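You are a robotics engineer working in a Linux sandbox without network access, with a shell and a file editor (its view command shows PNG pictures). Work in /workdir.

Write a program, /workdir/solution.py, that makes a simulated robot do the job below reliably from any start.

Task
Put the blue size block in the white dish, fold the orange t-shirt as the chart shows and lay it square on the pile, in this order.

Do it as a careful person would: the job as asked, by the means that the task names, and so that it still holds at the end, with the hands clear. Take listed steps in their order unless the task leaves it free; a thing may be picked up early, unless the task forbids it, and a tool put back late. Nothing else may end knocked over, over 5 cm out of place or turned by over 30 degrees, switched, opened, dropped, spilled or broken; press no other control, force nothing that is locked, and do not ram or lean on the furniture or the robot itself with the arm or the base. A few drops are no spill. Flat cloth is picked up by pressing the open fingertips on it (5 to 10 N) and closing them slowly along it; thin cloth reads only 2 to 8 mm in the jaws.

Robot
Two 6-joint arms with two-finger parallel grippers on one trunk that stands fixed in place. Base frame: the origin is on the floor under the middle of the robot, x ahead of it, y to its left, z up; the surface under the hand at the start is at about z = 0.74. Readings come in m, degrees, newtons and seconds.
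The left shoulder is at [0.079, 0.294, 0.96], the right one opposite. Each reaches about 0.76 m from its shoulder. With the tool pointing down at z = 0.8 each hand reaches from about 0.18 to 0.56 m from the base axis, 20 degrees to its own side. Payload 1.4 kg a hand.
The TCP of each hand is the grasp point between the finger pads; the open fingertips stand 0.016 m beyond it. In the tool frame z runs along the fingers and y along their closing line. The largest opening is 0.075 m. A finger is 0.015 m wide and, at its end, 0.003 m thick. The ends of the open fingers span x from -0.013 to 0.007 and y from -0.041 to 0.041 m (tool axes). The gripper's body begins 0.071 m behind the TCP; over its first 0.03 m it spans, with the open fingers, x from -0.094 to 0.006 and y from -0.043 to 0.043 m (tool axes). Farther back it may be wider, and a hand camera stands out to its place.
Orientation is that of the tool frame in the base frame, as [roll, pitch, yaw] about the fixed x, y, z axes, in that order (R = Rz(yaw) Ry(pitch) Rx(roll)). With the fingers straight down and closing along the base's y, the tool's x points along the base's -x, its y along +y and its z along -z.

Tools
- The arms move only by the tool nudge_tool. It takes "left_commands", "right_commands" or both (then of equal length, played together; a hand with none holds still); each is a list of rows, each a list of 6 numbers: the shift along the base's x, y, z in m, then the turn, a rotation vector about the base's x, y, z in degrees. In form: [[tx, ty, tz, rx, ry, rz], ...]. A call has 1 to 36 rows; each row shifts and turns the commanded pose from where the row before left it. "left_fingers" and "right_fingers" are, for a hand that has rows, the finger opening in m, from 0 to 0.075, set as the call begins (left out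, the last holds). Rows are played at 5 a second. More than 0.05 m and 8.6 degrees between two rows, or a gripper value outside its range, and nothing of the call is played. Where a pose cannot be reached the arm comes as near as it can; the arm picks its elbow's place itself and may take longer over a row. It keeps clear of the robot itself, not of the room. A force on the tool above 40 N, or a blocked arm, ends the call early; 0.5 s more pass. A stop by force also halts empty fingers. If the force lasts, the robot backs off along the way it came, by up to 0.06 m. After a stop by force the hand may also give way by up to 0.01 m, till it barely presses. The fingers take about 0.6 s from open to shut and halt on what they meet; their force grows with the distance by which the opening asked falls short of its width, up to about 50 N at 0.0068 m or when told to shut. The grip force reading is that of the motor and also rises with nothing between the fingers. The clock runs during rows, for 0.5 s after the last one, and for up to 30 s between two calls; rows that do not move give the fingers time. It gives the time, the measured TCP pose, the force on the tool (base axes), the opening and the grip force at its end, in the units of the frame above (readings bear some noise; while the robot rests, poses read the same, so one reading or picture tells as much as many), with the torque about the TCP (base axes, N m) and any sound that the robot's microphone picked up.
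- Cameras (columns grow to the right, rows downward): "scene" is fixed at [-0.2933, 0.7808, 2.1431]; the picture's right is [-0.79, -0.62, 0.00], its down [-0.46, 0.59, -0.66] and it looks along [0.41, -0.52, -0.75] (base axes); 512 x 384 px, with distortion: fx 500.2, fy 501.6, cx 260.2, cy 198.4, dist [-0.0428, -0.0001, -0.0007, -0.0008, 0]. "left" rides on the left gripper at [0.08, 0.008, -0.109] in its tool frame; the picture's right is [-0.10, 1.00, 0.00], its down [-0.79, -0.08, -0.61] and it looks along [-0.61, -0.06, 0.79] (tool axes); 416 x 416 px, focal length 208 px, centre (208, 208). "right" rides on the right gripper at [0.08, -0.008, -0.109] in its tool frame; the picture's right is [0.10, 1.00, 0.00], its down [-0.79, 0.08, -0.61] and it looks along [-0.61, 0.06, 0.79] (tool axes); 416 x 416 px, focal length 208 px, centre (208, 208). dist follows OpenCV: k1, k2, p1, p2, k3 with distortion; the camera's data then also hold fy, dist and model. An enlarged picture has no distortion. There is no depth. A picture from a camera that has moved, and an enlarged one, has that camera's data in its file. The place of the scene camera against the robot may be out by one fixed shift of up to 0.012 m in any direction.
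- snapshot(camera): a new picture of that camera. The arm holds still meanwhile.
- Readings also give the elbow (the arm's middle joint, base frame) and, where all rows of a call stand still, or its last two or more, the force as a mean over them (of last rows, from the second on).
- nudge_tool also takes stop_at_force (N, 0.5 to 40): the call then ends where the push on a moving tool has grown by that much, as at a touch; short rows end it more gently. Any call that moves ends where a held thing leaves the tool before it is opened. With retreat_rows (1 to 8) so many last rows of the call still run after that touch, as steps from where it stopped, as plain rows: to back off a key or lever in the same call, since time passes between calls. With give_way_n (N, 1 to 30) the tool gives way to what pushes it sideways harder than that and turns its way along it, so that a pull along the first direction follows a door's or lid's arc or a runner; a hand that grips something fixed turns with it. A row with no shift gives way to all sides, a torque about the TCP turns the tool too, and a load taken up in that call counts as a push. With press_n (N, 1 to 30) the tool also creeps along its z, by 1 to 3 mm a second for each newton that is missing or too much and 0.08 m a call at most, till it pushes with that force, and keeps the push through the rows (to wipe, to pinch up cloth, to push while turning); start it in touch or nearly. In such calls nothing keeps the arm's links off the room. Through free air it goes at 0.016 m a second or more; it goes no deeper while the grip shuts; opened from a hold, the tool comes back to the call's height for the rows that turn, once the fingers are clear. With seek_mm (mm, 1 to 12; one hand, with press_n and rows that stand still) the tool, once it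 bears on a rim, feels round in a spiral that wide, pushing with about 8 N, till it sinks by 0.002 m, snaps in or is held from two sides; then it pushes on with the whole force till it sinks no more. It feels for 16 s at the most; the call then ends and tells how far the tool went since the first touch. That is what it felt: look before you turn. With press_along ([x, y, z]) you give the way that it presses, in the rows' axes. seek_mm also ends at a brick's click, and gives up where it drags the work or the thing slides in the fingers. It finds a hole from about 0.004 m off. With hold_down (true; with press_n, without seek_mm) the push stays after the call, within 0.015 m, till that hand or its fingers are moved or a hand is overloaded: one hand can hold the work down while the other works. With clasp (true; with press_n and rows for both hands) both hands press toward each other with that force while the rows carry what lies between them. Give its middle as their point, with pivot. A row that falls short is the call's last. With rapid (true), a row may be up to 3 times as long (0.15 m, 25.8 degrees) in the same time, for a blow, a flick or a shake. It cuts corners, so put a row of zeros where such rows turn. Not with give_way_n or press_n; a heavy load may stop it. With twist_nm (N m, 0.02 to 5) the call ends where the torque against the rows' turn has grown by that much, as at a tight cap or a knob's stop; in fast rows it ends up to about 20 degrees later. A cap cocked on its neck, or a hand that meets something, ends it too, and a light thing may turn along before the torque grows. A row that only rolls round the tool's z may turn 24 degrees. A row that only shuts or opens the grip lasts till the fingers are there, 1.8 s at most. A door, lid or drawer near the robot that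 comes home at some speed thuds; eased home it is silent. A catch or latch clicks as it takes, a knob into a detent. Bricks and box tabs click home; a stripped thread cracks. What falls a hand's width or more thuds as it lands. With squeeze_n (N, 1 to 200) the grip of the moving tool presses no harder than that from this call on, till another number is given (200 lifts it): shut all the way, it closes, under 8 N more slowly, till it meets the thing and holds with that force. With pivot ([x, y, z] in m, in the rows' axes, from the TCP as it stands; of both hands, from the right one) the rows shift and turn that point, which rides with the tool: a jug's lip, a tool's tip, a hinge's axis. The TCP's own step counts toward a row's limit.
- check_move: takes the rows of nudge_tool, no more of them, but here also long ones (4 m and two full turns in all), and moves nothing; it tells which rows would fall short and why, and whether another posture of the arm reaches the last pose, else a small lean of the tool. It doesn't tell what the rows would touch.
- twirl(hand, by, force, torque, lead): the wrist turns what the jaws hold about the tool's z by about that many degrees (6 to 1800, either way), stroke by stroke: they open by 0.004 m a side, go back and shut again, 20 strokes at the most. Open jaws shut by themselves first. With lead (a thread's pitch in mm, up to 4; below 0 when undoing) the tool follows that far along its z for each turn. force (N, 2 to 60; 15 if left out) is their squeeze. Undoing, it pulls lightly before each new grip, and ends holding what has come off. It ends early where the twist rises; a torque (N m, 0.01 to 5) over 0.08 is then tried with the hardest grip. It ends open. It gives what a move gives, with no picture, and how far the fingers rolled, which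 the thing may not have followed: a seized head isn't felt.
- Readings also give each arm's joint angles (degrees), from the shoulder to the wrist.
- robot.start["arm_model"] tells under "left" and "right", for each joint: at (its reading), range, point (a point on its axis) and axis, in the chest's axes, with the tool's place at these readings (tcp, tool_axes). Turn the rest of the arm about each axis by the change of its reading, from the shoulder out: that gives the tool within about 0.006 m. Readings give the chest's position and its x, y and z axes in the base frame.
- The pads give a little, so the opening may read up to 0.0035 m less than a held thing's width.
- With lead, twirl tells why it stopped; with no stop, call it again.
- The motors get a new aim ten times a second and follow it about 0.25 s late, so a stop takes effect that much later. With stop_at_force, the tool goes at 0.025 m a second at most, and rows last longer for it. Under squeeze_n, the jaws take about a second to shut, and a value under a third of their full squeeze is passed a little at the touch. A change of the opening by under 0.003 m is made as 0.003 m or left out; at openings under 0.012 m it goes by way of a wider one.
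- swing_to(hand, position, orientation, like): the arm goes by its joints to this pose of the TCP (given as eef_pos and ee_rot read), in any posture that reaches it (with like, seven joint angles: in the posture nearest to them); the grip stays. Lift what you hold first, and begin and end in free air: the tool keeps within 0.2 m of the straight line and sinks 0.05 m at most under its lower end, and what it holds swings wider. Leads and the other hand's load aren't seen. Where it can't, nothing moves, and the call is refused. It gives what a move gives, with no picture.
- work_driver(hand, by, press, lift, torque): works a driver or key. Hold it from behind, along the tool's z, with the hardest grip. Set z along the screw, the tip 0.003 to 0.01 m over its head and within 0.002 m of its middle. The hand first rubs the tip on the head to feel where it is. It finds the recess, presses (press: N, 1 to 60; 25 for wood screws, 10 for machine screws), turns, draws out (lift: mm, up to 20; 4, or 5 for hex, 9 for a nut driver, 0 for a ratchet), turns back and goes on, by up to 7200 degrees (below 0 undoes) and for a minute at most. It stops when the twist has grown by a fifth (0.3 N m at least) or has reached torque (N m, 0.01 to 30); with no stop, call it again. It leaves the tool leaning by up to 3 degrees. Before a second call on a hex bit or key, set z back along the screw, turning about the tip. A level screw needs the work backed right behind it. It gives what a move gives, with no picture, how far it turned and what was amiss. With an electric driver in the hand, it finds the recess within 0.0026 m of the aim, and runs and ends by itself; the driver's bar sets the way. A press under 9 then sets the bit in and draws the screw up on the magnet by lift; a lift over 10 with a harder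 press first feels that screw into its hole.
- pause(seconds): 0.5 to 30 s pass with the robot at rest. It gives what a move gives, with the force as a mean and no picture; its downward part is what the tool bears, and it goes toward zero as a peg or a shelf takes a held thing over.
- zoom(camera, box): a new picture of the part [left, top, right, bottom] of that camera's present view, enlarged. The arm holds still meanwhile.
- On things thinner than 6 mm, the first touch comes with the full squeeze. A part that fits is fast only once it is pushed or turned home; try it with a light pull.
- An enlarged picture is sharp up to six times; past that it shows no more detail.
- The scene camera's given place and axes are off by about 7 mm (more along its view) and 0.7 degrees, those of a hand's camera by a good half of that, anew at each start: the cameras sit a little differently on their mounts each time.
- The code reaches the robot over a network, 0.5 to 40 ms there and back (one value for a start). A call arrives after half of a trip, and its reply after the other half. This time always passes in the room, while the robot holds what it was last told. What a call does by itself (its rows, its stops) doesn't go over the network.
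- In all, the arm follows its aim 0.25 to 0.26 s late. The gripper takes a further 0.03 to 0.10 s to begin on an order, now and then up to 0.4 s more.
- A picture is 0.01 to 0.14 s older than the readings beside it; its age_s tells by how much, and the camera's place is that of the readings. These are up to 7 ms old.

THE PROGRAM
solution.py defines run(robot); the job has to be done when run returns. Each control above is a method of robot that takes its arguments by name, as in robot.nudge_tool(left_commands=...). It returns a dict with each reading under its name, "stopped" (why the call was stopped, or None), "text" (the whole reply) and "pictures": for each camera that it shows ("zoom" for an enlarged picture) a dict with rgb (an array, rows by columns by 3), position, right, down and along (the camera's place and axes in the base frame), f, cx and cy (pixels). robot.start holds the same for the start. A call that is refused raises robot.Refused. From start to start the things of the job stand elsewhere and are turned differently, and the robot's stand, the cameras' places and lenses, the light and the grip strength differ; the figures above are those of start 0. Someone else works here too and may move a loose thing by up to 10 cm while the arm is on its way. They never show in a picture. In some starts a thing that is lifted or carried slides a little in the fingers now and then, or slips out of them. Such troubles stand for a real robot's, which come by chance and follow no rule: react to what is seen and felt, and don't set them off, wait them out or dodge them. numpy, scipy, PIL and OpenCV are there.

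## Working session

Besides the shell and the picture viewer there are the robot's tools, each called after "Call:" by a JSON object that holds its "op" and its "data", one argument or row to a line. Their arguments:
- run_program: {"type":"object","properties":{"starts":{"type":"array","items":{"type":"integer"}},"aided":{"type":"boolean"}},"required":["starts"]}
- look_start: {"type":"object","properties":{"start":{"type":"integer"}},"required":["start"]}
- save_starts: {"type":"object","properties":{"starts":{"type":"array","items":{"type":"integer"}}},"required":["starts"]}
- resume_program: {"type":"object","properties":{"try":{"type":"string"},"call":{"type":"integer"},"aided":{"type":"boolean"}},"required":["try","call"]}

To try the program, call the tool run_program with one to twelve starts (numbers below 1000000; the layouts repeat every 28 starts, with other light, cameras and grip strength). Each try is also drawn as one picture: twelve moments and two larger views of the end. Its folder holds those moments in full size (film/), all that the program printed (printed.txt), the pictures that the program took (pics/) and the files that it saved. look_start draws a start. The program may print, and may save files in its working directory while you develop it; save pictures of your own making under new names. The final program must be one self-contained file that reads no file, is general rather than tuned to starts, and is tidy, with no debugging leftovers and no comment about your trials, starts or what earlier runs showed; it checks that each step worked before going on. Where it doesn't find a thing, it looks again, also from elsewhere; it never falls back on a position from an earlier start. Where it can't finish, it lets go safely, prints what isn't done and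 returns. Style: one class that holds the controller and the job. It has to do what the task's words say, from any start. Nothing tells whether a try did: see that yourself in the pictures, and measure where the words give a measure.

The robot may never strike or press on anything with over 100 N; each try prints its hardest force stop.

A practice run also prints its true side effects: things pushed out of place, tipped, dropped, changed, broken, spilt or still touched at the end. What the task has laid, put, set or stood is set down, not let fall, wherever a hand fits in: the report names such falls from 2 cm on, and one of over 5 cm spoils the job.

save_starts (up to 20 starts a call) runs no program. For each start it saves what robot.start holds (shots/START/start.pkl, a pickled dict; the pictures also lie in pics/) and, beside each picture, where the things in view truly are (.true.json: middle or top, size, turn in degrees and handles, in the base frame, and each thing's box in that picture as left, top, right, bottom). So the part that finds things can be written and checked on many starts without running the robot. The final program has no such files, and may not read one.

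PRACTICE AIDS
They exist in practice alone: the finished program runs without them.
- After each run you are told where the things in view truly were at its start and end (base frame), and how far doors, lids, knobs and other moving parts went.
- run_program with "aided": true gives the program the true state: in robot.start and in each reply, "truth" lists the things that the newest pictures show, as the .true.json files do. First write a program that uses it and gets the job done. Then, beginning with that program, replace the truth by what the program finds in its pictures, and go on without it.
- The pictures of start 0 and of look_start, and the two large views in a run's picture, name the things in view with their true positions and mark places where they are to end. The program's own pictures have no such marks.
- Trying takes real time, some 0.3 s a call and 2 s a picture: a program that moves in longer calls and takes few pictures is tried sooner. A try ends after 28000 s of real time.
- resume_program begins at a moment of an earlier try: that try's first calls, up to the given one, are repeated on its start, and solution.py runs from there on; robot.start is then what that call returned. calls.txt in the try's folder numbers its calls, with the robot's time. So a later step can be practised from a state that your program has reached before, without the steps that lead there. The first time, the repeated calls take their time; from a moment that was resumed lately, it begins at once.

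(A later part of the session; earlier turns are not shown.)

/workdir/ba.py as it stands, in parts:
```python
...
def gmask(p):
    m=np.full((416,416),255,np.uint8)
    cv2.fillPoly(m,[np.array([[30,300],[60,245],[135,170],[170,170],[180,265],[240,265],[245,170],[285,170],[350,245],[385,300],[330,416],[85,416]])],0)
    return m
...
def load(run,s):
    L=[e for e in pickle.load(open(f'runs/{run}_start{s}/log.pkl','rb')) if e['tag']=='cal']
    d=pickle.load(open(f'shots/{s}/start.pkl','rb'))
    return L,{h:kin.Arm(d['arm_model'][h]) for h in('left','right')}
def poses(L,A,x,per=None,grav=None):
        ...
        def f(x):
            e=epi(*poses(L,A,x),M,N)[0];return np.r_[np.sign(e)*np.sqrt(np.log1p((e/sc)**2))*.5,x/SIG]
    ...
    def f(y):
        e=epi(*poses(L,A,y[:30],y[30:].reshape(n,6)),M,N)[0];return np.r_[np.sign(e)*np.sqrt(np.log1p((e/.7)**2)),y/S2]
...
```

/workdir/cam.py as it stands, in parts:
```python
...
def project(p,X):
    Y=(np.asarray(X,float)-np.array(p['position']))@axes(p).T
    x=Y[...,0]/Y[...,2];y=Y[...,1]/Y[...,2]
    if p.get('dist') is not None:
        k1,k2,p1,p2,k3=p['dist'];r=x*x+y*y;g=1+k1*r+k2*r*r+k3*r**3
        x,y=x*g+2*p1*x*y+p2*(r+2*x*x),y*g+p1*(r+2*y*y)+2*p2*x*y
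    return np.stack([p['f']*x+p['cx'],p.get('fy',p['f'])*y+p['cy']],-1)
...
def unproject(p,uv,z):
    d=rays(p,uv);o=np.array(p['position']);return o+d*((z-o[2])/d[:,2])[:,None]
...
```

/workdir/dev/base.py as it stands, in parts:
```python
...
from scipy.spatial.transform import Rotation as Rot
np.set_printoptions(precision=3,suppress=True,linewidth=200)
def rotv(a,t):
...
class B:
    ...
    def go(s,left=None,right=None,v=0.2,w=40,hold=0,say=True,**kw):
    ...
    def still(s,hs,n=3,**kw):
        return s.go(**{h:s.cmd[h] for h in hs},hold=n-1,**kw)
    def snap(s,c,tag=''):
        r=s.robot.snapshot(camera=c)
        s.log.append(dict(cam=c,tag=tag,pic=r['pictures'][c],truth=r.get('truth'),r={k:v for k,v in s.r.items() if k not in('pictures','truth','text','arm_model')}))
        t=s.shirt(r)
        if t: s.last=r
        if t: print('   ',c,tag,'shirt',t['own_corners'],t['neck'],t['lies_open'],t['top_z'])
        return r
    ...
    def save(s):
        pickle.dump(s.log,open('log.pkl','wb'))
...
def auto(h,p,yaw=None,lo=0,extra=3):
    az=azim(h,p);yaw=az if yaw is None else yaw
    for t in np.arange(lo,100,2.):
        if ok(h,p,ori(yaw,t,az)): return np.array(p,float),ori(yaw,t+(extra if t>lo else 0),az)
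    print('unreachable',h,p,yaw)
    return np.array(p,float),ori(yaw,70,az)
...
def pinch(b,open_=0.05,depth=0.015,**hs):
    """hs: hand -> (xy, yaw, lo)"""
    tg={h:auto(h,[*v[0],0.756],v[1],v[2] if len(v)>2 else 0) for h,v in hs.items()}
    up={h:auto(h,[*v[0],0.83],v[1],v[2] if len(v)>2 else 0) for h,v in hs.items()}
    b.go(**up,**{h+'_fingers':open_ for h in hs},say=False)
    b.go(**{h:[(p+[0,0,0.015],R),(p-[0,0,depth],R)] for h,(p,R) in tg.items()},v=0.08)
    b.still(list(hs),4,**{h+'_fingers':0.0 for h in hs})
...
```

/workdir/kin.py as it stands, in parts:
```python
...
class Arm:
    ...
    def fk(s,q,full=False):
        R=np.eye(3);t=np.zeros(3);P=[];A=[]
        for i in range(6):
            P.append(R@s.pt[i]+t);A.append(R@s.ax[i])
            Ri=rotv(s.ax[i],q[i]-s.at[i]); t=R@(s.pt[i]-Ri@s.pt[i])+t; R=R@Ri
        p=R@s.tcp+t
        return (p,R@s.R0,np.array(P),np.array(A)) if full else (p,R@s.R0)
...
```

```bash
cd /workdir; cat > ba2.py <<'EOF'
from ba import *
for s in (10,6,15,16):
    L,A=load('004',s);M,x,y=pickle.load(open(f'v/ba{s}.pkl','rb'));per=y[30:].reshape(-1,6)
    tb=[t for e in L for t in e['truth'] if t['name']=='blue size block'][0]
    print('start',s)
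    for nm,(C,R) in (('raw',poses(L,A,x*0)),('const',poses(L,A,x)),('per',poses(L,A,y[:30],per))):
        E=[]
        for k,en in enumerate(L):
            p=dict(en['pic']);p.update(position=C[k],right=R[k][:,0],down=R[k][:,1],along=R[k][:,2])
            im=p['rgb'].astype(int);m=((im[...,2]>im[...,0]+25)&(im[...,2]>im[...,1]+15)).astype(np.uint8)
            uv=project(p,tb['centre']);yy,xx=np.nonzero(m);g=np.hypot(xx-uv[0],yy-uv[1])<60
            if g.sum()<40: continue
            b=[xx[g].min(),yy[g].min(),xx[g].max(),yy[g].max()]
            if min(b)>2 and max(b)<413 and (en['cam']=='scene' or gmask(p)[b[1]:b[3],b[0]:b[2]].all()): E.append(en['cam'][0]+str((1000*(unproject(p,[(b[0]+b[2])/2,(b[1]+b[3])/2],0.793)[0]-tb['centre'])[:2]).round().astype(int).tolist()))
        print(' ',nm,*E)
EOF
python3 ba2.py
```

```text
start 10
  raw r[6, 17] r[39, 25] r[12, 21] r[-17, 18] r[14, 5] s[8, 30]
  const r[-15, -11] r[-12, -7] r[-20, -9] r[-17, -17] r[-16, -8] s[-9, 15]
  per r[-17, -13] r[-17, -15] r[-18, -15] r[-16, -17] r[-16, -16] s[-14, 2]
start 6
  raw l[11, -12] r[26, 4] l[8, 10] r[12, 5] r[-2, 0] r[5, 8] s[4, 5]
  const l[-14, 4] r[-10, 3] l[-15, 2] r[-13, 6] r[-11, -2] r[-13, 3] s[-12, 11]
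  per l[-11, 4] r[-10, 4] l[-11, 6] r[-11, 5] r[-9, 1] r[-12, 5] s[-11, 7]
start 15
  raw r[-2, 10] r[8, 16] r[-1, 13] r[1, 10] s[-3, -7]
  const r[-6, -4] r[-5, 1] r[-9, -1] r[-7, 0] s[-7, 5]
  per r[-7, -1] r[-6, 2] r[-8, -1] r[-7, 1] s[-8, 8]
start 16
  raw r[-19, 3] r[-22, 11] r[-14, 13] r[-13, -8] r[-13, 7] s[-5, -11]
  const r[8, 6] r[9, 8] r[9, 10] r[9, 5] r[7, 12] s[13, 0]
  per r[9, 7] r[9, 9] r[9, 9] r[9, 5] r[7, 10] s[14, 0]
```

```bash
cd /workdir; python3 - <<'EOF'
s=open('dev/base.py').read()
s=s.replace("np.set_printoptions(","_L=[]\ndef print(*a):\n    _L.append(' '.join(map(str,a)));open('log.txt','w').write('\\n'.join(_L)+'\\n')\nnp.set_printoptions(")
open('dev/base.py','w').write(s)
EOF
cat > dev/e3.py <<'EOF'
def run(robot):
    b=B(robot)
    t=[t for t in robot.start['truth'] if t['name']=='blue size block'][0]
    c=np.array(t['centre']);yaw=t['yaw']+180
    b.go(left=auto('left',[0.25,0.45,1.0],0),right=auto('right',c+[0,0,0.1],yaw))
    b.snap('right','pre')
    b.go(right=auto('right',c+[0,0,0.012],yaw),v=0.1)
    b.snap('right','pre')
    b.still(['right'],4,right_fingers=0.0)
    b.snap('right','hold')
    b.go(right=auto('right',c+[0,0,0.15],yaw))
    rng=np.random.default_rng(1)
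    for k in range(26):
        r=rng.uniform(0.25,0.62);a=rng.uniform(0,65);z=rng.uniform(0.87,1.1)
        p=[0.06+r*np.cos(np.radians(a)),-0.3+r*np.sin(np.radians(a)),z]
        if p[0]>0.52: p[0]=0.52
        if p[0]<0.25: p[0]=0.25
        b.go(right=auto('right',p,a+rng.uniform(-70,70),rng.uniform(0,25)),w=43,v=0.25)
        b.snap('right','hold')
    # the left fingers on the bare table
    for xy,dep,op in (([0.3,0.43],0.008,0.05),([0.55,0.43],0.008,0.05),([0.66,0.40],0.008,0.05),([0.66,0.40],0.02,0.05)):
        pinch(b,open_=op,depth=dep,left=(xy,0))
        b.go(left=auto('left',[*xy,0.83],0))
    b.still(['left'],4,left_fingers=0.05);b.still(['left'],1,left_fingers=0.0)
    b.save()
EOF
cat dev/base.py dev/e3.py > solution.py
```

```text
(no output)
```

Call:
{"op": "run_program", "data": {
  "starts": [6,16,15,10,3,4,8,9],
  "aided": true
}}

```text
start 6: the program ran to its end; ended at 92 s after 77 calls; force stops 0; side effects: size block is still touched; picture: runs/005_start6/film.png
truly, at the start (base frame, m): blue size block middle [0.356, -0.117, 0.791], turned -87.0 degrees; white dish top [0.623, -0.213, 0.744], turned -68.0 degrees; orange t-shirt middle [0.477, 0.188, 0.762], its own corners (two of the hem, then the upper outer ends) [[0.43, 0.191, 0.746], [0.449, 0.196, 0.741], [0.511, 0.116, 0.741], [0.404, 0.317, 0.743]], the middle of its top edge [0.558, 0.226, 0.742], 21% lying open; folded orange t-shirt middle [0.39, -0.121, 0.771], turned -92.0 degrees; folded orange t-shirt middle [0.399, -0.12, 0.75], turned -95.0 degrees
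truly, at the end (base frame, m): blue size block middle [0.445, -0.259, 0.903], turned 160.0 degrees; white dish top [0.623, -0.213, 0.744], turned -68.0 degrees; orange t-shirt middle [0.477, 0.188, 0.762], its own corners (two of the hem, then the upper outer ends) [[0.43, 0.191, 0.746], [0.449, 0.196, 0.741], [0.511, 0.116, 0.741], [0.404, 0.317, 0.743]], the middle of its top edge [0.558, 0.226, 0.742], 21% lying open; folded orange t-shirt middle [0.39, -0.121, 0.771], turned -92.0 degrees; folded orange t-shirt middle [0.399, -0.12, 0.75], turned -95.0 degrees; white dish middle [0.623, -0.213, 0.751], turned -68.0 degrees; folding chart middle [0.826, 0.035, 0.873], turned -93.0 degrees

start 16: the program ran to its end; ended at 93 s after 77 calls; force stops 0; side effects: size block is still touched; picture: runs/005_start16/film.png
truly, at the start (base frame, m): blue size block middle [0.326, -0.186, 0.791], turned -78.0 degrees; white dish top [0.584, -0.154, 0.744], turned -94.0 degrees; orange t-shirt middle [0.436, 0.191, 0.762], its own corners (two of the hem, then the upper outer ends) [[0.39, 0.204, 0.746], [0.41, 0.205, 0.741], [0.455, 0.113, 0.741], [0.391, 0.332, 0.744]], the middle of its top edge [0.523, 0.212, 0.742], 21% lying open; folded orange t-shirt middle [0.361, -0.184, 0.771], turned -82.0 degrees; folded orange t-shirt middle [0.373, -0.174, 0.75], turned -85.0 degrees; white dish middle [0.584, -0.154, 0.751], turned -94.0 degrees
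truly, at the end (base frame, m): blue size block middle [0.439, -0.251, 0.898], turned 156.0 degrees; white dish top [0.584, -0.154, 0.744], turned -94.0 degrees; orange t-shirt middle [0.436, 0.191, 0.762], its own corners (two of the hem, then the upper outer ends) [[0.39, 0.204, 0.746], [0.41, 0.205, 0.741], [0.455, 0.113, 0.741], [0.391, 0.332, 0.744]], the middle of its top edge [0.523, 0.212, 0.742], 21% lying open; folded orange t-shirt middle [0.361, -0.184, 0.771], turned -82.0 degrees; folded orange t-shirt middle [0.373, -0.174, 0.75], turned -85.0 degrees; white dish middle [0.584, -0.154, 0.751], turned -94.0 degrees; yellow cloth middle [0.427, 0.669, 0.757], its own corners [[0.507, 0.747, 0.743], [0.491, 0.706, 0.743], [0.336, 0.613, 0.743], [0.352, 0.752, 0.743]], 35% lying open; folding chart middle [0.789, -0.024, 0.873], turned -91.0 degrees

start 15: the program ran to its end; ended at 92 s after 77 calls; force stops 0; side effects: size block is still touched; picture: runs/005_start15/film.png
truly, at the start (base frame, m): blue size block middle [0.344, -0.218, 0.791], turned -73.0 degrees; white dish top [0.6, -0.28, 0.744], turned -90.0 degrees; orange t-shirt middle [0.347, 0.112, 0.762], its own corners (two of the hem, then the upper outer ends) [[0.3, 0.11, 0.746], [0.318, 0.116, 0.741], [0.389, 0.044, 0.741], [0.26, 0.232, 0.744]], the middle of its top edge [0.423, 0.159, 0.742], 21% lying open; folded orange t-shirt middle [0.378, -0.214, 0.771], turned -77.0 degrees; folded orange t-shirt middle [0.389, -0.201, 0.75], turned -80.0 degrees; white dish middle [0.6, -0.28, 0.751], turned -90.0 degrees
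truly, at the end (base frame, m): blue size block middle [0.446, -0.255, 0.902], turned 158.0 degrees; white dish top [0.6, -0.28, 0.744], turned -90.0 degrees; orange t-shirt middle [0.347, 0.112, 0.762], its own corners (two of the hem, then the upper outer ends) [[0.3, 0.11, 0.746], [0.318, 0.116, 0.741], [0.389, 0.044, 0.741], [0.26, 0.232, 0.744]], the middle of its top edge [0.423, 0.159, 0.742], 21% lying open; folded orange t-shirt middle [0.378, -0.214, 0.771], turned -77.0 degrees; folded orange t-shirt middle [0.389, -0.201, 0.75], turned -80.0 degrees; white dish middle [0.6, -0.28, 0.751], turned -90.0 degrees; folding chart middle [0.761, -0.027, 0.873], turned -91.0 degrees

start 10: the program ran to its end; ended at 93 s after 77 calls; force stops 0; side effects: size block is still touched; picture: runs/005_start10/film.png
truly, at the start (base frame, m): blue size block middle [0.336, -0.214, 0.791], turned -98.0 degrees; white dish top [0.598, -0.186, 0.744], turned -90.0 degrees; orange t-shirt middle [0.438, 0.18, 0.762], its own corners (two of the hem, then the upper outer ends) [[0.392, 0.19, 0.746], [0.412, 0.192, 0.741], [0.461, 0.103, 0.741], [0.387, 0.319, 0.743]], the middle of its top edge [0.524, 0.205, 0.742], 21% lying open; folded orange t-shirt middle [0.369, -0.225, 0.771], turned -103.0 degrees; folded orange t-shirt middle [0.378, -0.228, 0.75], turned -106.0 degrees; white dish middle [0.598, -0.186, 0.751], turned -90.0 degrees
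truly, at the end (base frame, m): blue size block middle [0.448, -0.263, 0.902], turned 162.0 degrees; white dish top [0.598, -0.186, 0.744], turned -90.0 degrees; orange t-shirt middle [0.438, 0.18, 0.762], its own corners (two of the hem, then the upper outer ends) [[0.392, 0.19, 0.746], [0.412, 0.192, 0.741], [0.461, 0.103, 0.741], [0.387, 0.319, 0.743]], the middle of its top edge [0.524, 0.205, 0.742], 21% lying open; folded orange t-shirt middle [0.369, -0.225, 0.771], turned -103.0 degrees; folded orange t-shirt middle [0.378, -0.228, 0.75], turned -106.0 degrees; white dish middle [0.598, -0.186, 0.751], turned -90.0 degrees; folding chart middle [0.768, -0.1, 0.873], turned -87.0 degrees; yellow cloth middle [0.427, 0.719, 0.757], its own corners [[0.507, 0.797, 0.743], [0.491, 0.756, 0.743], [0.336, 0.663, 0.743], [0.352, 0.802, 0.743]], 35% lying open

start 3: the program ran to its end; ended at 92 s after 77 calls; force stops 1, the hardest at 40 N; side effects: size block is still touched; picture: runs/005_start3/film.png
truly, at the start (base frame, m): blue size block middle [0.323, -0.114, 0.791], turned -70.0 degrees; white dish top [0.587, -0.16, 0.744], turned -79.0 degrees; orange t-shirt middle [0.353, 0.189, 0.762], its own corners (two of the hem, then the upper outer ends) [[0.307, 0.199, 0.746], [0.327, 0.201, 0.741], [0.376, 0.112, 0.741], [0.301, 0.328, 0.743]], the middle of its top edge [0.439, 0.214, 0.742], 21% lying open; folded orange t-shirt middle [0.357, -0.109, 0.771], turned -75.0 degrees; folded orange t-shirt middle [0.367, -0.096, 0.75], turned -78.0 degrees; white dish middle [0.587, -0.16, 0.751], turned -79.0 degrees
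truly, at the end (base frame, m): blue size block middle [0.445, -0.253, 0.908], turned 156.0 degrees; white dish top [0.587, -0.16, 0.744], turned -79.0 degrees; orange t-shirt middle [0.353, 0.189, 0.762], its own corners (two of the hem, then the upper outer ends) [[0.307, 0.199, 0.746], [0.327, 0.201, 0.741], [0.376, 0.112, 0.741], [0.301, 0.328, 0.743]], the middle of its top edge [0.439, 0.214, 0.742], 21% lying open; folded orange t-shirt middle [0.357, -0.109, 0.771], turned -75.0 degrees; folded orange t-shirt middle [0.367, -0.096, 0.75], turned -78.0 degrees; white dish middle [0.587, -0.16, 0.751], turned -79.0 degrees; folding chart middle [0.765, -0.099, 0.873], turned -90.0 degrees; yellow cloth middle [0.427, 0.719, 0.757], its own corners [[0.507, 0.797, 0.743], [0.491, 0.756, 0.743], [0.336, 0.663, 0.743], [0.352, 0.802, 0.743]], 35% lying open

start 4: the program ran to its end; ended at 93 s after 77 calls; force stops 2, the hardest at 40 N; side effects: size block is still touched; picture: runs/005_start4/film.png
truly, at the start (base frame, m): blue size block middle [0.293, -0.258, 0.791], turned -72.0 degrees; white dish top [0.56, -0.222, 0.744], turned -91.0 degrees; orange t-shirt middle [0.365, 0.081, 0.762], its own corners (two of the hem, then the upper outer ends) [[0.321, 0.098, 0.746], [0.341, 0.097, 0.741], [0.378, 0.002, 0.741], [0.332, 0.226, 0.743]], the middle of its top edge [0.454, 0.095, 0.742], 21% lying open; folded orange t-shirt middle [0.327, -0.253, 0.771], turned -77.0 degrees; folded orange t-shirt middle [0.338, -0.24, 0.75], turned -79.0 degrees; white dish middle [0.56, -0.222, 0.751], turned -91.0 degrees; folding chart middle [0.733, -0.221, 0.873], turned -93.0 degrees
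truly, at the end (base frame, m): blue size block middle [0.439, -0.252, 0.9], turned 155.0 degrees; white dish top [0.56, -0.222, 0.744], turned -91.0 degrees; orange t-shirt middle [0.365, 0.081, 0.762], its own corners (two of the hem, then the upper outer ends) [[0.321, 0.098, 0.746], [0.341, 0.097, 0.741], [0.378, 0.002, 0.741], [0.332, 0.226, 0.743]], the middle of its top edge [0.454, 0.095, 0.742], 21% lying open; folded orange t-shirt middle [0.327, -0.253, 0.771], turned -77.0 degrees; folded orange t-shirt middle [0.338, -0.24, 0.75], turned -79.0 degrees; white dish middle [0.56, -0.222, 0.751], turned -91.0 degrees; folding chart middle [0.733, -0.221, 0.873], turned -93.0 degrees

start 8: the program ran to its end; ended at 94 s after 77 calls; force stops 0; side effects: none; picture: runs/005_start8/film.png
truly, at the start (base frame, m): blue size block middle [0.314, -0.212, 0.791], turned -95.0 degrees; white dish top [0.596, -0.114, 0.744], turned -90.0 degrees; orange t-shirt middle [0.48, 0.174, 0.762], its own corners (two of the hem, then the upper outer ends) [[0.437, 0.193, 0.746], [0.456, 0.191, 0.741], [0.487, 0.094, 0.741], [0.457, 0.32, 0.743]], the middle of its top edge [0.569, 0.181, 0.742], 21% lying open; folded orange t-shirt middle [0.348, -0.222, 0.771], turned -100.0 degrees; folded orange t-shirt middle [0.357, -0.226, 0.75], turned -103.0 degrees; white dish middle [0.596, -0.114, 0.751], turned -90.0 degrees
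truly, at the end (base frame, m): blue size block middle [0.351, -0.238, 0.791], turned -84.0 degrees; white dish top [0.596, -0.114, 0.744], turned -90.0 degrees; orange t-shirt middle [0.48, 0.174, 0.762], its own corners (two of the hem, then the upper outer ends) [[0.437, 0.193, 0.746], [0.456, 0.191, 0.741], [0.487, 0.094, 0.741], [0.457, 0.32, 0.743]], the middle of its top edge [0.569, 0.181, 0.742], 21% lying open; folded orange t-shirt middle [0.348, -0.222, 0.771], turned -100.0 degrees; folded orange t-shirt middle [0.357, -0.226, 0.75], turned -103.0 degrees; white dish middle [0.596, -0.114, 0.751], turned -90.0 degrees; folding chart middle [0.77, -0.107, 0.873], turned -91.0 degrees

start 9: the program ran to its end; ended at 94 s after 77 calls; force stops 1, the hardest at 40 N; side effects: size block is still touched; picture: runs/005_start9/film.png
truly, at the start (base frame, m): blue size block middle [0.365, -0.237, 0.791], turned -83.0 degrees; white dish top [0.626, -0.211, 0.744], turned -81.0 degrees; orange t-shirt middle [0.509, 0.139, 0.762], its own corners (two of the hem, then the upper outer ends) [[0.462, 0.133, 0.746], [0.48, 0.141, 0.741], [0.556, 0.074, 0.741], [0.413, 0.252, 0.744]], the middle of its top edge [0.581, 0.191, 0.742], 21% lying open; folded orange t-shirt middle [0.399, -0.239, 0.771], turned -88.0 degrees; folded orange t-shirt middle [0.408, -0.234, 0.75], turned -91.0 degrees; white dish middle [0.626, -0.211, 0.751], turned -81.0 degrees
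truly, at the end (base frame, m): blue size block middle [0.442, -0.255, 0.904], turned 159.0 degrees; white dish top [0.626, -0.211, 0.744], turned -81.0 degrees; orange t-shirt middle [0.509, 0.139, 0.762], its own corners (two of the hem, then the upper outer ends) [[0.462, 0.133, 0.746], [0.48, 0.141, 0.741], [0.556, 0.074, 0.741], [0.413, 0.252, 0.744]], the middle of its top edge [0.581, 0.191, 0.742], 21% lying open; folded orange t-shirt middle [0.399, -0.239, 0.771], turned -88.0 degrees; folded orange t-shirt middle [0.408, -0.234, 0.75], turned -91.0 degrees; white dish middle [0.626, -0.211, 0.751], turned -81.0 degrees; yellow cloth middle [0.477, 0.619, 0.757], its own corners [[0.557, 0.697, 0.743], [0.541, 0.656, 0.743], [0.386, 0.563, 0.743], [0.402, 0.702, 0.743]], 35% lying open; folding chart middle [0.809, -0.208, 0.873], turned -89.0 degrees
```

```bash
cd /workdir; tail -16 runs/005_start10/log.txt | cut -c1-150; head -5 runs/005_start10/log.txt| cut -c1-150
```

```text
t64.5 rt118 right p[ 0.441 -0.256  0.916] e[-2.461 -4.235 -0.446] er[-0.  -0.3  0.5] F[-7.9, -0.4, -2.1] gap0.033 g49.5  []
    right hold shirt [[0.392, 0.19, 0.746], [0.412, 0.192, 0.741], [0.461, 0.103, 0.741], [0.387, 0.319, 0.743]] [0.524, 0.205, 0.742] 0.21 0.807
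t67.8 rt123 left p[0.301 0.433 0.755] e[1.3 3.2 6.7] er[ 0.6 -0.1  0. ] F[-0.4, 0.0, 9.1] gap0.0499 g0.1  []
t69.5 rt125 left p[0.303 0.433 0.755] e[2.6 3.3 6.7] er[ 0.6 -0.3  0. ] F[1.3, 0.4, 5.9] gap0.0 g39.5  []
t70.7 rt127 left p[0.299 0.431 0.828] e[-1.1  0.7 -1.7] er[ 0.3  0.5 -0. ] F[-0.2, -1.1, -3.1] gap0.0 g39.2  []
t74.3 rt132 left p[0.551 0.431 0.758] e[1.5 1.4 9.7] er[-0.  -0.6 -0. ] F[1.8, 1.9, 3.8] gap0.0503 g0.1  []
t76.0 rt134 left p[0.551 0.427 0.757] e[ 1.1 -2.7  9.1] er[-0.5 -0.5 -0.1] F[2.5, 0.4, 2.3] gap0.0 g39.2  []
t77.2 rt136 left p[0.549 0.429 0.829] e[-0.8 -0.6 -1.5] er[-0.3  0.1  0. ] F[13.9, 2.7, 0.5] gap0.0 g39.3  []
t80.2 rt140 left p[0.661 0.401 0.761] e[ 1.1  0.5 13.3] er[ 0.1 -0.5 -0.1] F[-8.6, -0.1, 5.5] gap0.0498 g0.1  []
t82.0 rt142 left p[0.663 0.396 0.76 ] e[ 3.2 -4.4 11.6] er[-1.  -1.  -0.8] F[-0.9, -0.3, 2.7] gap0.0 g38.1  []
t83.3 rt144 left p[0.659 0.397 0.828] e[-1.3 -3.4 -2. ] er[-0.2  0.3 -0.2] F[14.5, 1.9, -0.4] gap0.0 g38.6  []
t87.2 rt149 left p[0.66  0.4   0.761] e[-0.1 -0.2 24.6] er[-0.2 -0.1 -0.2] F[-6.9, -0.6, 7.5] gap0.0499 g0.2  []
t88.9 rt151 left p[0.663 0.386 0.758] e[  3.1 -14.   22.5] er[-1.6 -0.7 -1.5] F[-1.0, -2.7, 7.6] gap0.0 g27.8  []
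t90.1 rt153 left p[0.658 0.398 0.826] e[-1.5 -2.3 -3.8] er[-0.6  0.1 -0.3] F[10.0, 1.4, -1.5] gap0.0 g28.6  []
t92.2 rt155 left p[0.658 0.397 0.825] e[-1.8 -3.  -4.8] er[-0.8  0.2 -0.5] F[-1.2, -0.4, -0.5] gap0.0503 g0.0  []
t93.2 rt156 left p[0.659 0.397 0.827] e[-1.  -3.3 -2.7] er[-0.7  0.2 -0.6] F[-3.8, -1.2, -0.1] gap0.0 g39.1  []
t2.8 rt2 left p[0.247 0.45  1.002] e[-3.4  0.1  2. ] er[0.6 0.5 0.1] F[-2.8, -3.6, -3.3] gap0.075 g0.0  []
t2.8 rt2 right p[ 0.335 -0.214  0.893] e[-1.   0.1  1.9] er[ 0.1 -0.1 -0. ] F[-0.2, 0.8, 1.0] gap0.075 g0.1  []
    right pre shirt [[0.392, 0.19, 0.746], [0.412, 0.192, 0.741], [0.461, 0.103, 0.741], [0.387, 0.319, 0.743]] [0.524, 0.205, 0.742] 0.21 0.807
t4.3 rt4 right p[ 0.338 -0.213  0.805] e[1.5 1.2 2.1] er[ 0.2 -0.3 -0. ] F[4.6, 0.8, -0.6] gap0.075 g0.0  []
    right pre shirt [[0.392, 0.19, 0.746], [0.412, 0.192, 0.741], [0.461, 0.103, 0.741], [0.387, 0.319, 0.743]] [0.524, 0.205, 0.742] 0.21 0.807
```

```bash
cd /workdir; grep -v shirt runs/005_start*/log.txt | grep -iE "force|block|stop" | cut -c1-260; grep "left p" runs/005_start3/log.txt | sed -n 2,4p | cut -c1-150
cat > fitb.py <<'EOF'
from ba import *
for s in (6,16,15,10,3,4,9):
    L=[e for e in pickle.load(open(f'runs/005_start{s}/log.pkl','rb')) if e['tag']=='hold'][1:]
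    A=kin.Arm(pickle.load(open(f'shots/{s}/start.pkl','rb'))['arm_model']['right'])
    Q=np.array([np.radians(np.array(e['r']['right_joint angles'])[[0,1,3,4,5,6]]) for e in L])
    T=[[t for t in e['truth'] if t['name']=='blue size block'][0] for e in L];B=np.array([t['centre'] for t in T])
    Pm=np.array([e['r']['right_eef_pos'] for e in L]);Rm=Rot.from_euler('xyz',[e['r']['right_ee_rot'] for e in L],degrees=True).as_matrix()
    loc=np.einsum('nji,nj->ni',Rm,B-Pm)
    F0=[A.fk(q,True) for q in Q]
    def lever(f):
        p,R,P,Ax=f; pts=[(P[1]+P[2])/2,(P[2]+P[3])/2,P[4],p-0.1*R[:,2]];m=[1.2,1.0,.5,.7];first=[1,2,3,5]
        return np.array([sum(mm*np.cross(c-P[j],[0,0,-9.81])@Ax[j] for mm,c,k in zip(m,pts,first) if k>=j) for j in range(6)])
    tau=np.array([lever(f) for f in F0]);sg=np.sign(np.diff(Q,axis=0,prepend=Q[:1]))
    def pred(x,mode):
        out=[]
        for n,q in enumerate(Q):
            dq=x[:6].copy()
            if mode>0: dq[1:4]+=x[9:12]*tau[n,1:4]
            if mode>1: dq+=x[12:18]*sg[n]
            p,R=A.fk(q+dq);out.append(p-F0[n][0]+Pm[n]+R@x[6:9])
        return np.array(out)
    print('start',s,'offset in tool',loc.mean(0)*1000,'sd',loc.std(0)*1000)
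    for mode in(0,1,2):
        r=least_squares(lambda x:np.r_[(pred(x,mode)-B).ravel()/.001,x[:6]/.05,x[9:]/.01],np.zeros(18));x=r.x
        print('  ',mode,'rms',((pred(x,mode)-B).std(0)*1000),np.degrees(x[:6]),x[6:9]*1000,np.degrees(x[9:12]) if mode else '',np.degrees(x[12:]) if mode>1 else '')
EOF
python3 fitb.py
```

```text
runs/005_start3/log.txt:t67.5 rt123 left p[0.301 0.432 0.756] e[0.8 1.8 8.3] er[ 0.1 -0.  -0.3] F[0.1, 0.4, 0.2] gap0.0499 g0.2 stopped in row 6 (left hand): the force on the tool passed its limit at 40 N (the readings are from after the stop); the commanded p
runs/005_start4/log.txt:t68.7 rt121 left p[0.3   0.431 0.759] e[-0.2  0.9 10.6] er[ 0.3 -0.2  0. ] F[1.3, -0.2, 0.2] gap0.05 g0.0 stopped in row 6 (left hand): the force on the tool passed its limit at 40 N (the readings are from after the stop); the commanded
runs/005_start4/log.txt:t87.2 rt145 left p[0.663 0.4   0.759] e[ 3.4  0.  23.2] er[ 0.3 -0.9 -0.1] F[0.6, 0.2, -0.2] gap0.0497 g0.0 stopped in row 7 (left hand): the force on the tool passed its limit at 40 N (the readings are from after the stop); the command
runs/005_start9/log.txt:t70.1 rt126 left p[0.3   0.433 0.756] e[0.1 3.1 8.4] er[ 0.4 -0.  -0. ] F[-0.1, 0.1, 1.5] gap0.0501 g0.1 stopped in row 6 (left hand): the force on the tool passed its limit at 40 N (the readings are from after the stop); the commanded 
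t67.5 rt123 left p[0.301 0.432 0.756] e[0.8 1.8 8.3] er[ 0.1 -0.  -0.3] F[0.1, 0.4, 0.2] gap0.0499 g0.2 stopped in row 6 (left hand): the force on the
t69.2 rt125 left p[0.301 0.431 0.756] e[0.7 1.4 8.3] er[ 0.1 -0.  -0.3] F[-0.4, -0.2, 0.1] gap0.0 g41.3  []
t70.4 rt127 left p[0.299 0.429 0.836] e[-0.9 -0.7  6.1] er[-0.1  0.3 -0.4] F[4.0, 2.5, -2.3] gap0.0 g40.9  []
start 6 offset in tool [-0.15 -1.74 13.1 ] sd [1.12 1.81 1.05]
   0 rms [0.85 1.58 1.06] [-0.1   0.33 -0.29  0.51 -0.24 -0.  ] [-1.23 -1.92 12.25]  
   1 rms [0.79 1.59 1.05] [-0.1   0.16  0.12  0.35 -0.27  0.  ] [-1.23 -1.96 12.46] [ 0.01 -0.07  0.28] 
   2 rms [0.8  1.14 0.99] [-0.11  0.23 -0.03  0.62 -0.23 -0.  ] [-1.5  -1.99 13.43] [-0.   -0.08  0.32] [-0.12  0.06  0.01 -0.03 -0.24  0.55]
start 16 offset in tool [ 0.1   4.25 14.73] sd [4.57 4.1  2.75]
   0 rms [1.31 4.02 2.09] [ 1.19  0.08  0.81 -1.51  0.91  0.  ] [ 2.45  0.17 10.42]  
   1 rms [1.34 4.07 1.42] [ 1.07 -2.76  4.52 -3.13  0.47 -0.  ] [ 2.47 -0.43 12.39] [ 0.2  -0.48  0.92] 
   2 rms [1.87 3.3  1.43] [ 1.07 -2.65  4.16 -2.77  0.44 -0.  ] [ 2.81 -0.36 13.58] [ 0.19 -0.47  0.63] [ 0.27  0.01 -0.01 -0.12  0.34 -0.43]
start 15 offset in tool [-1.16 -1.74 14.33] sd [1.81 2.28 0.91]
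   0 rms [0.81 1.93 1.05] [ 0.08  0.35 -0.17  0.42  0.96 -0.  ] [-2.71  0.09 13.  ]  
   1 rms [0.73 1.95 1.04] [ 0.09  0.22 -0.18  0.31  0.97  0.  ] [-2.72  0.05 13.36] [0.01 0.01 0.28] 
   2 rms [0.86 1.42 0.92] [ 0.07  0.06 -0.14  0.26  0.94  0.  ] [-3.23 -0.03 13.96] [-0.    0.05  0.26] [-0.18  0.05 -0.06 -0.02 -0.11  0.22]
start 10 offset in tool [-1.72 -9.17 17.95] sd [6.35 5.77 2.89]
   0 rms [2.74 5.48 2.63] [-0.09  1.35 -2.21  2.66  2.49 -0.  ] [-5.24 -2.24 19.12]  
   1 rms [2.71 5.51 2.55] [-0.05  2.04 -4.1   3.09  2.63 -0.  ] [-5.23 -2.13 19.1 ] [-0.05  0.33 -0.19] 
   2 rms [2.88 4.28 2.39] [-0.13  1.91 -3.54  2.77  2.44  0.  ] [-6.37 -2.35 18.56] [-0.07  0.33 -0.05] [-0.51  0.1  -0.05  0.06 -0.29  0.55]
start 3 offset in tool [-0.42  1.37 10.4 ] sd [1.66 2.06 2.25]
   0 rms [0.97 1.04 1.93] [-1.17  0.31 -0.04  0.37 -2.95 -0.  ] [-1.61  0.38  8.68]  
   1 rms [0.96 1.08 1.62] [-1.28 -1.11  3.36 -0.55 -3.26 -0.  ] [-1.56  0.14  8.92] [ 0.11 -0.58  0.44] 
   2 rms [0.94 1.06 1.58] [-1.27 -1.41  3.37 -0.95 -3.26 -0.  ] [-1.49  0.14  8.77] [ 0.11 -0.48  0.41] [-0.   -0.   -0.09  0.02  0.   -0.17]
start 4 offset in tool [ 1.54  3.63 11.8 ] sd [2.86 2.73 1.98]
   0 rms [1.1  3.01 1.76] [ 0.    0.01  0.06  0.08 -1.13  0.  ] [ 1.39  0.73 11.55]  
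   1 rms [1.09 3.06 1.21] [-0.09 -2.02  3.65 -1.21 -1.45 -0.  ] [ 1.42  0.34 12.78] [ 0.14 -0.56  1.01] 
   2 rms [1.32 2.69 1.22] [-0.06 -2.21  3.3  -1.22 -1.38  0.  ] [ 1.55  0.37 13.45] [ 0.15 -0.46  0.8 ] [ 0.17 -0.03 -0.07 -0.07  0.22 -0.21]
start 9 offset in tool [ 2.64 -2.99 14.92] sd [2.54 3.36 1.2 ]
   0 rms [1.02 2.92 1.23] [-0.25  0.76 -1.14  1.6   0.34  0.  ] [ 0.15 -0.94 15.11]  
   1 rms [0.9  2.95 1.22] [-0.24  0.63 -1.24  1.49  0.34 -0.  ] [ 0.15 -0.98 15.56] [0.01 0.03 0.3 ] 
   2 rms [1.19 2.28 1.14] [-0.26  0.57 -1.    1.4   0.31  0.  ] [-0.42 -1.03 15.5 ] [-0.    0.02  0.43] [-0.24  0.05 -0.02  0.03 -0.23  0.47]
```

```bash
cd /workdir; cat > fitb.py <<'EOF'
from ba import *
for s in (6,16,15,10,3,4,9):
    L=[e for e in pickle.load(open(f'runs/005_start{s}/log.pkl','rb')) if e['tag']=='hold'][1:]
    A=kin.Arm(pickle.load(open(f'shots/{s}/start.pkl','rb'))['arm_model']['right'])
    Q=np.array([np.radians(np.array(e['r']['right_joint angles'])[[0,1,3,4,5,6]]) for e in L])
    T=[[t for t in e['truth'] if t['name']=='blue size block'][0] for e in L];B=np.array([t['centre'] for t in T])
    Pm=np.array([e['r']['right_eef_pos'] for e in L]);Rm=Rot.from_euler('xyz',[e['r']['right_ee_rot'] for e in L],degrees=True).as_matrix()
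    F0=[A.fk(q,True) for q in Q]
    J=np.array([np.cross(f[3],f[0]-f[2]).T for f in F0])*np.pi/180*1000
    sg=np.sign(np.diff(Q,axis=0,prepend=Q[:1]))
    I=np.tile(np.eye(3),(len(Q),1,1));y=((B-Pm)*1000).ravel()
    print('start',s, 'fk-read',np.abs(np.array([f[0] for f in F0])-Pm).max().round(4))
    for nm,cols in (('tool+base',[Rm,I]),('tool+J',[Rm,J]),('tool+base+J',[Rm,I,J]),('tool+J+sinq',[Rm,J,J*Q[:,None,:]]),('tool+J+back',[Rm,J,J*sg[:,None,:]])):
        X=np.concatenate(cols,2).reshape(len(y),-1);w=np.linalg.solve(X.T@X+0.01*np.eye(X.shape[1]),X.T@y)
        print('  ',nm,(y-X@w).reshape(-1,3).std(0),w.round(1))
EOF
python3 fitb.py
```

```text
start 6 fk-read 0.0006
   tool+base [0.82 1.46 1.1 ] [-0.8 -1.7  5.1  1.7  0.7 -8. ]
   tool+J [0.85 1.58 1.05] [-1.2 -1.1 12.1 -0.1  0.3 -0.3  0.5 -0.3 -1.1]
   tool+base+J [0.55 0.72 1.06] [-2.1 -1.4  9.3  4.5  1.6 -2.7  0.   0.1  0.   1.3 -0.3 -1. ]
   tool+J+sinq [0.77 0.71 1.08] [-2.  -1.3  7.   0.3  0.2  1.1 -2.4  2.2 -0.9 -0.6  0.  -0.   1.3 -1.4  0.2]
   tool+J+back [0.88 1.09 1.  ] [-1.6 -1.3 13.7 -0.1  0.2 -0.4  0.8 -0.3 -1.  -0.1  0.1 -0.  -0.1 -0.3  0.8]
start 16 fk-read 0.0005
   tool+base [2.33 2.94 2.08] [ 1.3 -0.2 27.5 -6.2  4.2 12.5]
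   tool+J [1.31 4.02 2.09] [ 2.4 -0.1 10.5  1.2  0.1  0.8 -1.5  1.   0.3]
   tool+base+J [0.54 0.88 1.21] [  4.6   0.6  14.5 -13.8   1.4   0.7   0.6   0.6  -0.4  -3.1   2.3   1.2]
   tool+J+sinq [2.17 1.86 1.53] [ 4.9 -0.6 10.7  0.1 -3.2  5.7 -5.4 -2.8  0.3  1.4  1.5 -0.9  0.   1.7 -0.6]
   tool+J+back [1.81 3.23 2.07] [ 2.8 -0.2 12.1  1.2 -0.1  0.7 -1.5  0.8  0.4  0.3  0.1 -0.  -0.1  0.4 -0.6]
start 15 fk-read 0.0007
   tool+base [1.11 1.54 1.04] [-2.  -0.3  4.9  3.  -0.9 -9.3]
   tool+J [0.82 1.93 1.06] [-2.7  0.2 12.8  0.   0.4 -0.1  0.4  0.9 -0.2]
   tool+base+J [0.52 0.78 0.99] [-3.7 -0.2  9.1  5.9  0.8 -3.4  0.3  0.   0.3  1.2  0.7 -0.3]
   tool+J+sinq [0.81 0.88 1.1 ] [-2.8 -0.1  6.5  0.5  0.4  1.3 -3.1  5.5 -0.  -0.7 -0.   0.   1.5 -2.8 -0.9]
   tool+J+back [0.95 1.39 0.94] [-3.2  0.1 13.7  0.   0.1  0.1  0.4  0.9 -0.2 -0.2  0.  -0.1 -0.  -0.1  0.2]
start 10 fk-read 0.0008
   tool+base [4.04 3.82 3.07] [ -3.   -4.4  -7.5  10.1  -2.6 -24.6]
   tool+J [2.75 5.48 2.62] [-5.2 -1.7 19.  -0.2  1.3 -2.2  2.8  2.4 -0.9]
   tool+base+J [1.53 1.13 2.45] [-8.6 -1.9 14.1 17.6  5.5 -2.9  0.2  0.5 -1.   6.   2.1 -2.2]
   tool+J+sinq [1.81 1.13 2.59] [-5.9 -1.4 17.2  1.4  2.2 -3.   2.6 -2.1 -1.8 -2.5 -0.5  0.2  0.3  3.3 -4.8]
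   tool+J+back [2.97 4.22 2.47] [-6.4 -2.1 19.  -0.3  1.1 -1.7  2.7  2.1 -0.9 -0.5  0.1 -0.1  0.  -0.4  0.8]
start 3 fk-read 0.0007
   tool+base [1.35 1.49 2.3 ] [-2.1  1.6  8.8 -1.2 -1.4 -2.1]
   tool+J [0.97 1.02 1.91] [-1.7 -0.2  8.2 -1.2  0.3 -0.   0.4 -3.1  0.7]
   tool+base+J [0.79 1.   1.83] [-1.3 -0.3  7.4 -0.8 -2.5 -0.2 -1.1  0.4  0.  -0.2 -3.5  0.7]
   tool+J+sinq [0.89 1.12 1.59] [-0.1 -0.5  6.4 -1.4 -1.5  2.9 -3.1  1.2  0.5  0.2  0.9 -0.4  0.6 -3.  -1.5]
   tool+J+back [0.97 1.01 1.84] [-1.7 -0.2  7.9 -1.2  0.1  0.5 -0.1 -3.1  0.8 -0.   0.  -0.1  0.   0.  -0.2]
start 4 fk-read 0.0006
   tool+base [1.66 1.92 1.44] [ 0.6  1.1 19.1 -5.3  1.   6.5]
   tool+J [1.11 3.01 1.76] [ 1.4  0.3 11.3  0.   0.   0.1  0.  -1.2  0.6]
   tool+base+J [0.58 0.97 1.11] [  3.2   0.9  12.  -10.1  -1.2  -1.3  -0.3   0.4  -0.7  -1.7  -0.7   0.8]
   tool+J+sinq [1.28 1.42 1.28] [ 3.4  0.2 12.4 -0.9 -2.6  4.  -2.6 -2.6  0.1  1.2  1.1 -0.8 -0.3  0.4 -0.5]
   tool+J+back [1.32 2.64 1.71] [ 1.5  0.6 12.3  0.  -0.2  0.2 -0.  -1.2  0.2  0.2 -0.  -0.1 -0.1  0.3 -0.3]
start 9 fk-read 0.0009
   tool+base [1.56 2.31 1.43] [  1.1  -1.2   0.2   4.2  -1.  -14.6]
   tool+J [1.02 2.92 1.23] [ 0.2 -0.1 14.9 -0.3  0.8 -1.1  1.7  0.3 -1.1]
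   tool+base+J [0.61 0.84 1.24] [-1.4 -0.7  9.5  9.   1.3 -4.7  0.   0.3 -0.5  2.9 -0.1 -1.2]
   tool+J+sinq [1.19 0.97 1.27] [-1.3 -0.2  5.5  0.5  1.   0.8 -3.2  4.4 -1.1 -1.2 -0.1  0.1  2.3 -2.3  0.3]
   tool+J+back [1.34 2.22 1.16] [-0.4 -0.3 15.4 -0.3  0.6 -1.   1.7  0.3 -1.  -0.2  0.  -0.   0.  -0.3  0.6]
```

```bash
cd /workdir; cat > fitb.py <<'EOF'
from ba import *
for s in (6,16,15,10,3,4,9):
    L=[e for e in pickle.load(open(f'runs/005_start{s}/log.pkl','rb')) if e['tag']=='hold'][1:]
    A=kin.Arm(pickle.load(open(f'shots/{s}/start.pkl','rb'))['arm_model']['right'])
    Q=np.array([np.radians(np.array(e['r']['right_joint angles'])[[0,1,3,4,5,6]]) for e in L])
    T=[[t for t in e['truth'] if t['name']=='blue size block'][0] for e in L];B=np.array([t['centre'] for t in T])
    Pm=np.array([e['r']['right_eef_pos'] for e in L])
    F0=[A.fk(q,True) for q in Q]
    def lever(f):
        p,R,P,Ax=f; pts=[(P[1]+P[2])/2,(P[2]+P[3])/2,P[4],p-0.1*R[:,2]];m=[1.2,1.0,.5,.7];first=[1,2,3,5]
        return np.array([sum(mm*np.cross(c-P[j],[0,0,-9.81])@Ax[j] for mm,c,k in zip(m,pts,first) if k>=j) for j in range(6)])
    tau=np.array([lever(f) for f in F0]);f0=A.fk(A.at,True);tau0=lever(f0)
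    def pred(x,mode):
        out=[];g=np.r_[0,x[9:13],0]*(mode>1)
        t=x[13:16] if mode in(1,3) else f0[0]-A.fk(A.at+x[:6]+g*tau0)[0]
        for n,q in enumerate(Q):
            p,R=A.fk(q+x[:6]+g*tau[n]);out.append(p-F0[n][0]+Pm[n]+R@x[6:9]+t)
        return np.array(out)
    print('start',s)
    for mode in(0,1,2,3):
        r=least_squares(lambda x:np.r_[(pred(x,mode)-B).ravel()/.001,x[:6]/.05,x[9:13]/.01,x[13:]/.05],np.zeros(16));x=r.x
        g=np.r_[0,x[9:13],0]*(mode>1)
        print('  ',mode,'rms',((pred(x,mode)-B).std(0)*1000),np.degrees(x[:6]),x[6:9]*1000,np.degrees(x[9:13]) if mode>1 else '',(x[13:]+A.fk(A.at+x[:6]+g*tau0)[0]-f0[0])*1000 if mode in(1,3) else '')
EOF
python3 fitb.py
```

```text
start 6
   0 rms [0.58 0.74 1.06] [-0.01  0.15 -0.23  1.55 -0.22  2.03] [-2.13 -3.51 11.52]  
   1 rms [0.55 0.72 1.06] [ 0.02  0.09 -0.    1.26 -0.25 -0.  ] [-2.11 -2.18  9.54]  [ 0.14 -1.3  -2.13]
   2 rms [0.57 0.71 0.96] [-0.03 -0.63  1.39  0.91 -0.4   1.76] [-2.11 -3.61 11.9 ] [ 0.05 -0.23  0.54  0.11] 
   3 rms [0.57 0.71 0.95] [-0.02 -0.63  1.54  0.88 -0.4   0.  ] [-2.23 -2.33  9.  ] [ 0.05 -0.25  0.12 -0.11] [-0.17 -1.34 -2.92]
start 16
   0 rms [0.56 0.9  1.21] [ 0.59  0.6  -0.67 -2.55  2.22 -5.99] [ 4.15  6.76 17.38]  
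   1 rms [0.54 0.89 1.21] [ 0.57  0.58 -0.48 -2.86  2.12 -0.  ] [ 4.66  1.53 15.44]  [ 0.13  4.92 -2.1 ]
   2 rms [0.52 0.91 1.09] [ 0.56 -0.28  0.95 -3.17  2.06 -6.17] [ 4.3   6.72 17.81] [ 0.06 -0.23  0.46  0.18] 
   3 rms [0.53 0.91 1.08] [ 0.53 -0.28  1.19 -3.31  1.97  0.  ] [ 4.53  1.36 14.74] [ 0.06 -0.26  0.08 -0.1 ] [-0.31  4.94 -3.17]
start 15
   0 rms [0.59 0.85 0.98] [ 0.23  0.19 -0.25  1.73  0.62  1.8 ] [-3.56 -1.45 12.39]  
   1 rms [0.51 0.77 0.99] [ 0.27  0.05  0.26  1.19  0.71 -0.  ] [-3.76 -0.37  9.26]  [ 0.07 -1.31 -3.57]
   2 rms [0.52 0.79 0.88] [ 0.24 -0.82  1.13  0.84  0.53  1.36] [-3.62 -1.52 13.18] [ 0.06 -0.11  0.69  0.18] 
   3 rms [0.53 0.77 0.88] [ 0.25 -0.82  1.43  0.77  0.57  0.  ] [-3.88 -0.56  9.1 ] [ 0.06 -0.15  0.11 -0.1 ] [-0.37 -1.12 -4.14]
start 10
   0 rms [2.04 2.72 2.96] [-0.31 -0.27  0.36  4.55 -0.9  11.34] [-12.24 -14.39  13.9 ]  
   1 rms [1.52 1.12 2.55] [ 0.29  0.58 -1.    5.72  2.23  0.  ] [-8.51 -3.24 14.31]  [  5.55 -11.19   1.21]
   2 rms [1.58 1.35 2.36] [-0.07 -2.08  1.45  5.12  0.8  13.84] [-14.58 -12.56  13.79] [ 0.18 -0.22 -0.23 -4.3 ] 
   3 rms [1.46 1.14 2.4 ] [ 0.23 -0.75  1.48  5.06  1.96 -0.  ] [-9.34 -3.6  17.72] [ 0.1  -0.38  0.99 -0.83] [  4.36 -11.     4.1 ]
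start 3
   0 rms [0.75 1.3  1.83] [-1.14  0.67 -0.72  0.21 -3.25 -2.41] [-0.47  2.85  8.31]  
   1 rms [0.79 1.01 1.84] [-1.09  0.39  0.02 -0.18 -3.37 -0.  ] [-1.25  0.22  8.01]  [-1.63  1.66 -0.61]
   2 rms [0.72 1.12 1.64] [-1.15 -0.62  2.59 -1.04 -3.5  -2.39] [-0.01  2.19  9.2 ] [ 0.08 -0.47  0.91  1.15] 
   3 rms [0.74 1.06 1.58] [-1.16 -1.1   2.91 -0.95 -3.69  0.  ] [-1.49 -0.05  6.09] [ 0.11 -0.46  0.01 -0.25] [-2.43  1.83 -3.04]
start 4
   0 rms [0.56 1.12 1.1 ] [-0.36  0.61 -1.26 -1.21 -0.68 -1.99] [ 3.74  3.56 13.33]  
   1 rms [0.58 0.98 1.11] [-0.32  0.38 -0.73 -1.5  -0.56 -0.  ] [ 3.21  1.57 12.55]  [-0.98  1.56 -1.18]
   2 rms [0.54 1.02 1.02] [-0.35 -0.07  0.69 -1.96 -0.7  -2.19] [ 3.85  3.42 14.  ] [ 0.04 -0.27  0.66  0.61] 
   3 rms [0.55 1.   0.99] [-0.36 -0.3   0.94 -1.88 -0.7   0.  ] [ 3.08  1.46 11.29] [ 0.05 -0.29  0.   -0.11] [-1.34  1.71 -2.81]
start 9
   0 rms [0.62 0.86 1.23] [ 0.01  0.35 -0.67  3.08 -0.09  3.6 ] [-1.64 -4.29 11.72]  
   1 rms [0.61 0.84 1.24] [ 0.06  0.32 -0.49  2.81 -0.02  0.  ] [-1.43 -1.6   9.77]  [ 0.28 -2.74 -2.09]
   2 rms [0.59 0.87 1.06] [-0.01 -0.9   1.05  2.27 -0.27  3.33] [-1.51 -4.35 12.28] [ 0.09 -0.21  0.55  0.09] 
   3 rms [0.61 0.85 1.04] [ 0.01 -0.93  1.33  2.21 -0.23 -0.  ] [-1.65 -1.88  8.52] [ 0.09 -0.25 -0.01 -0.2 ] [-0.5 -2.7 -3.8]
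```

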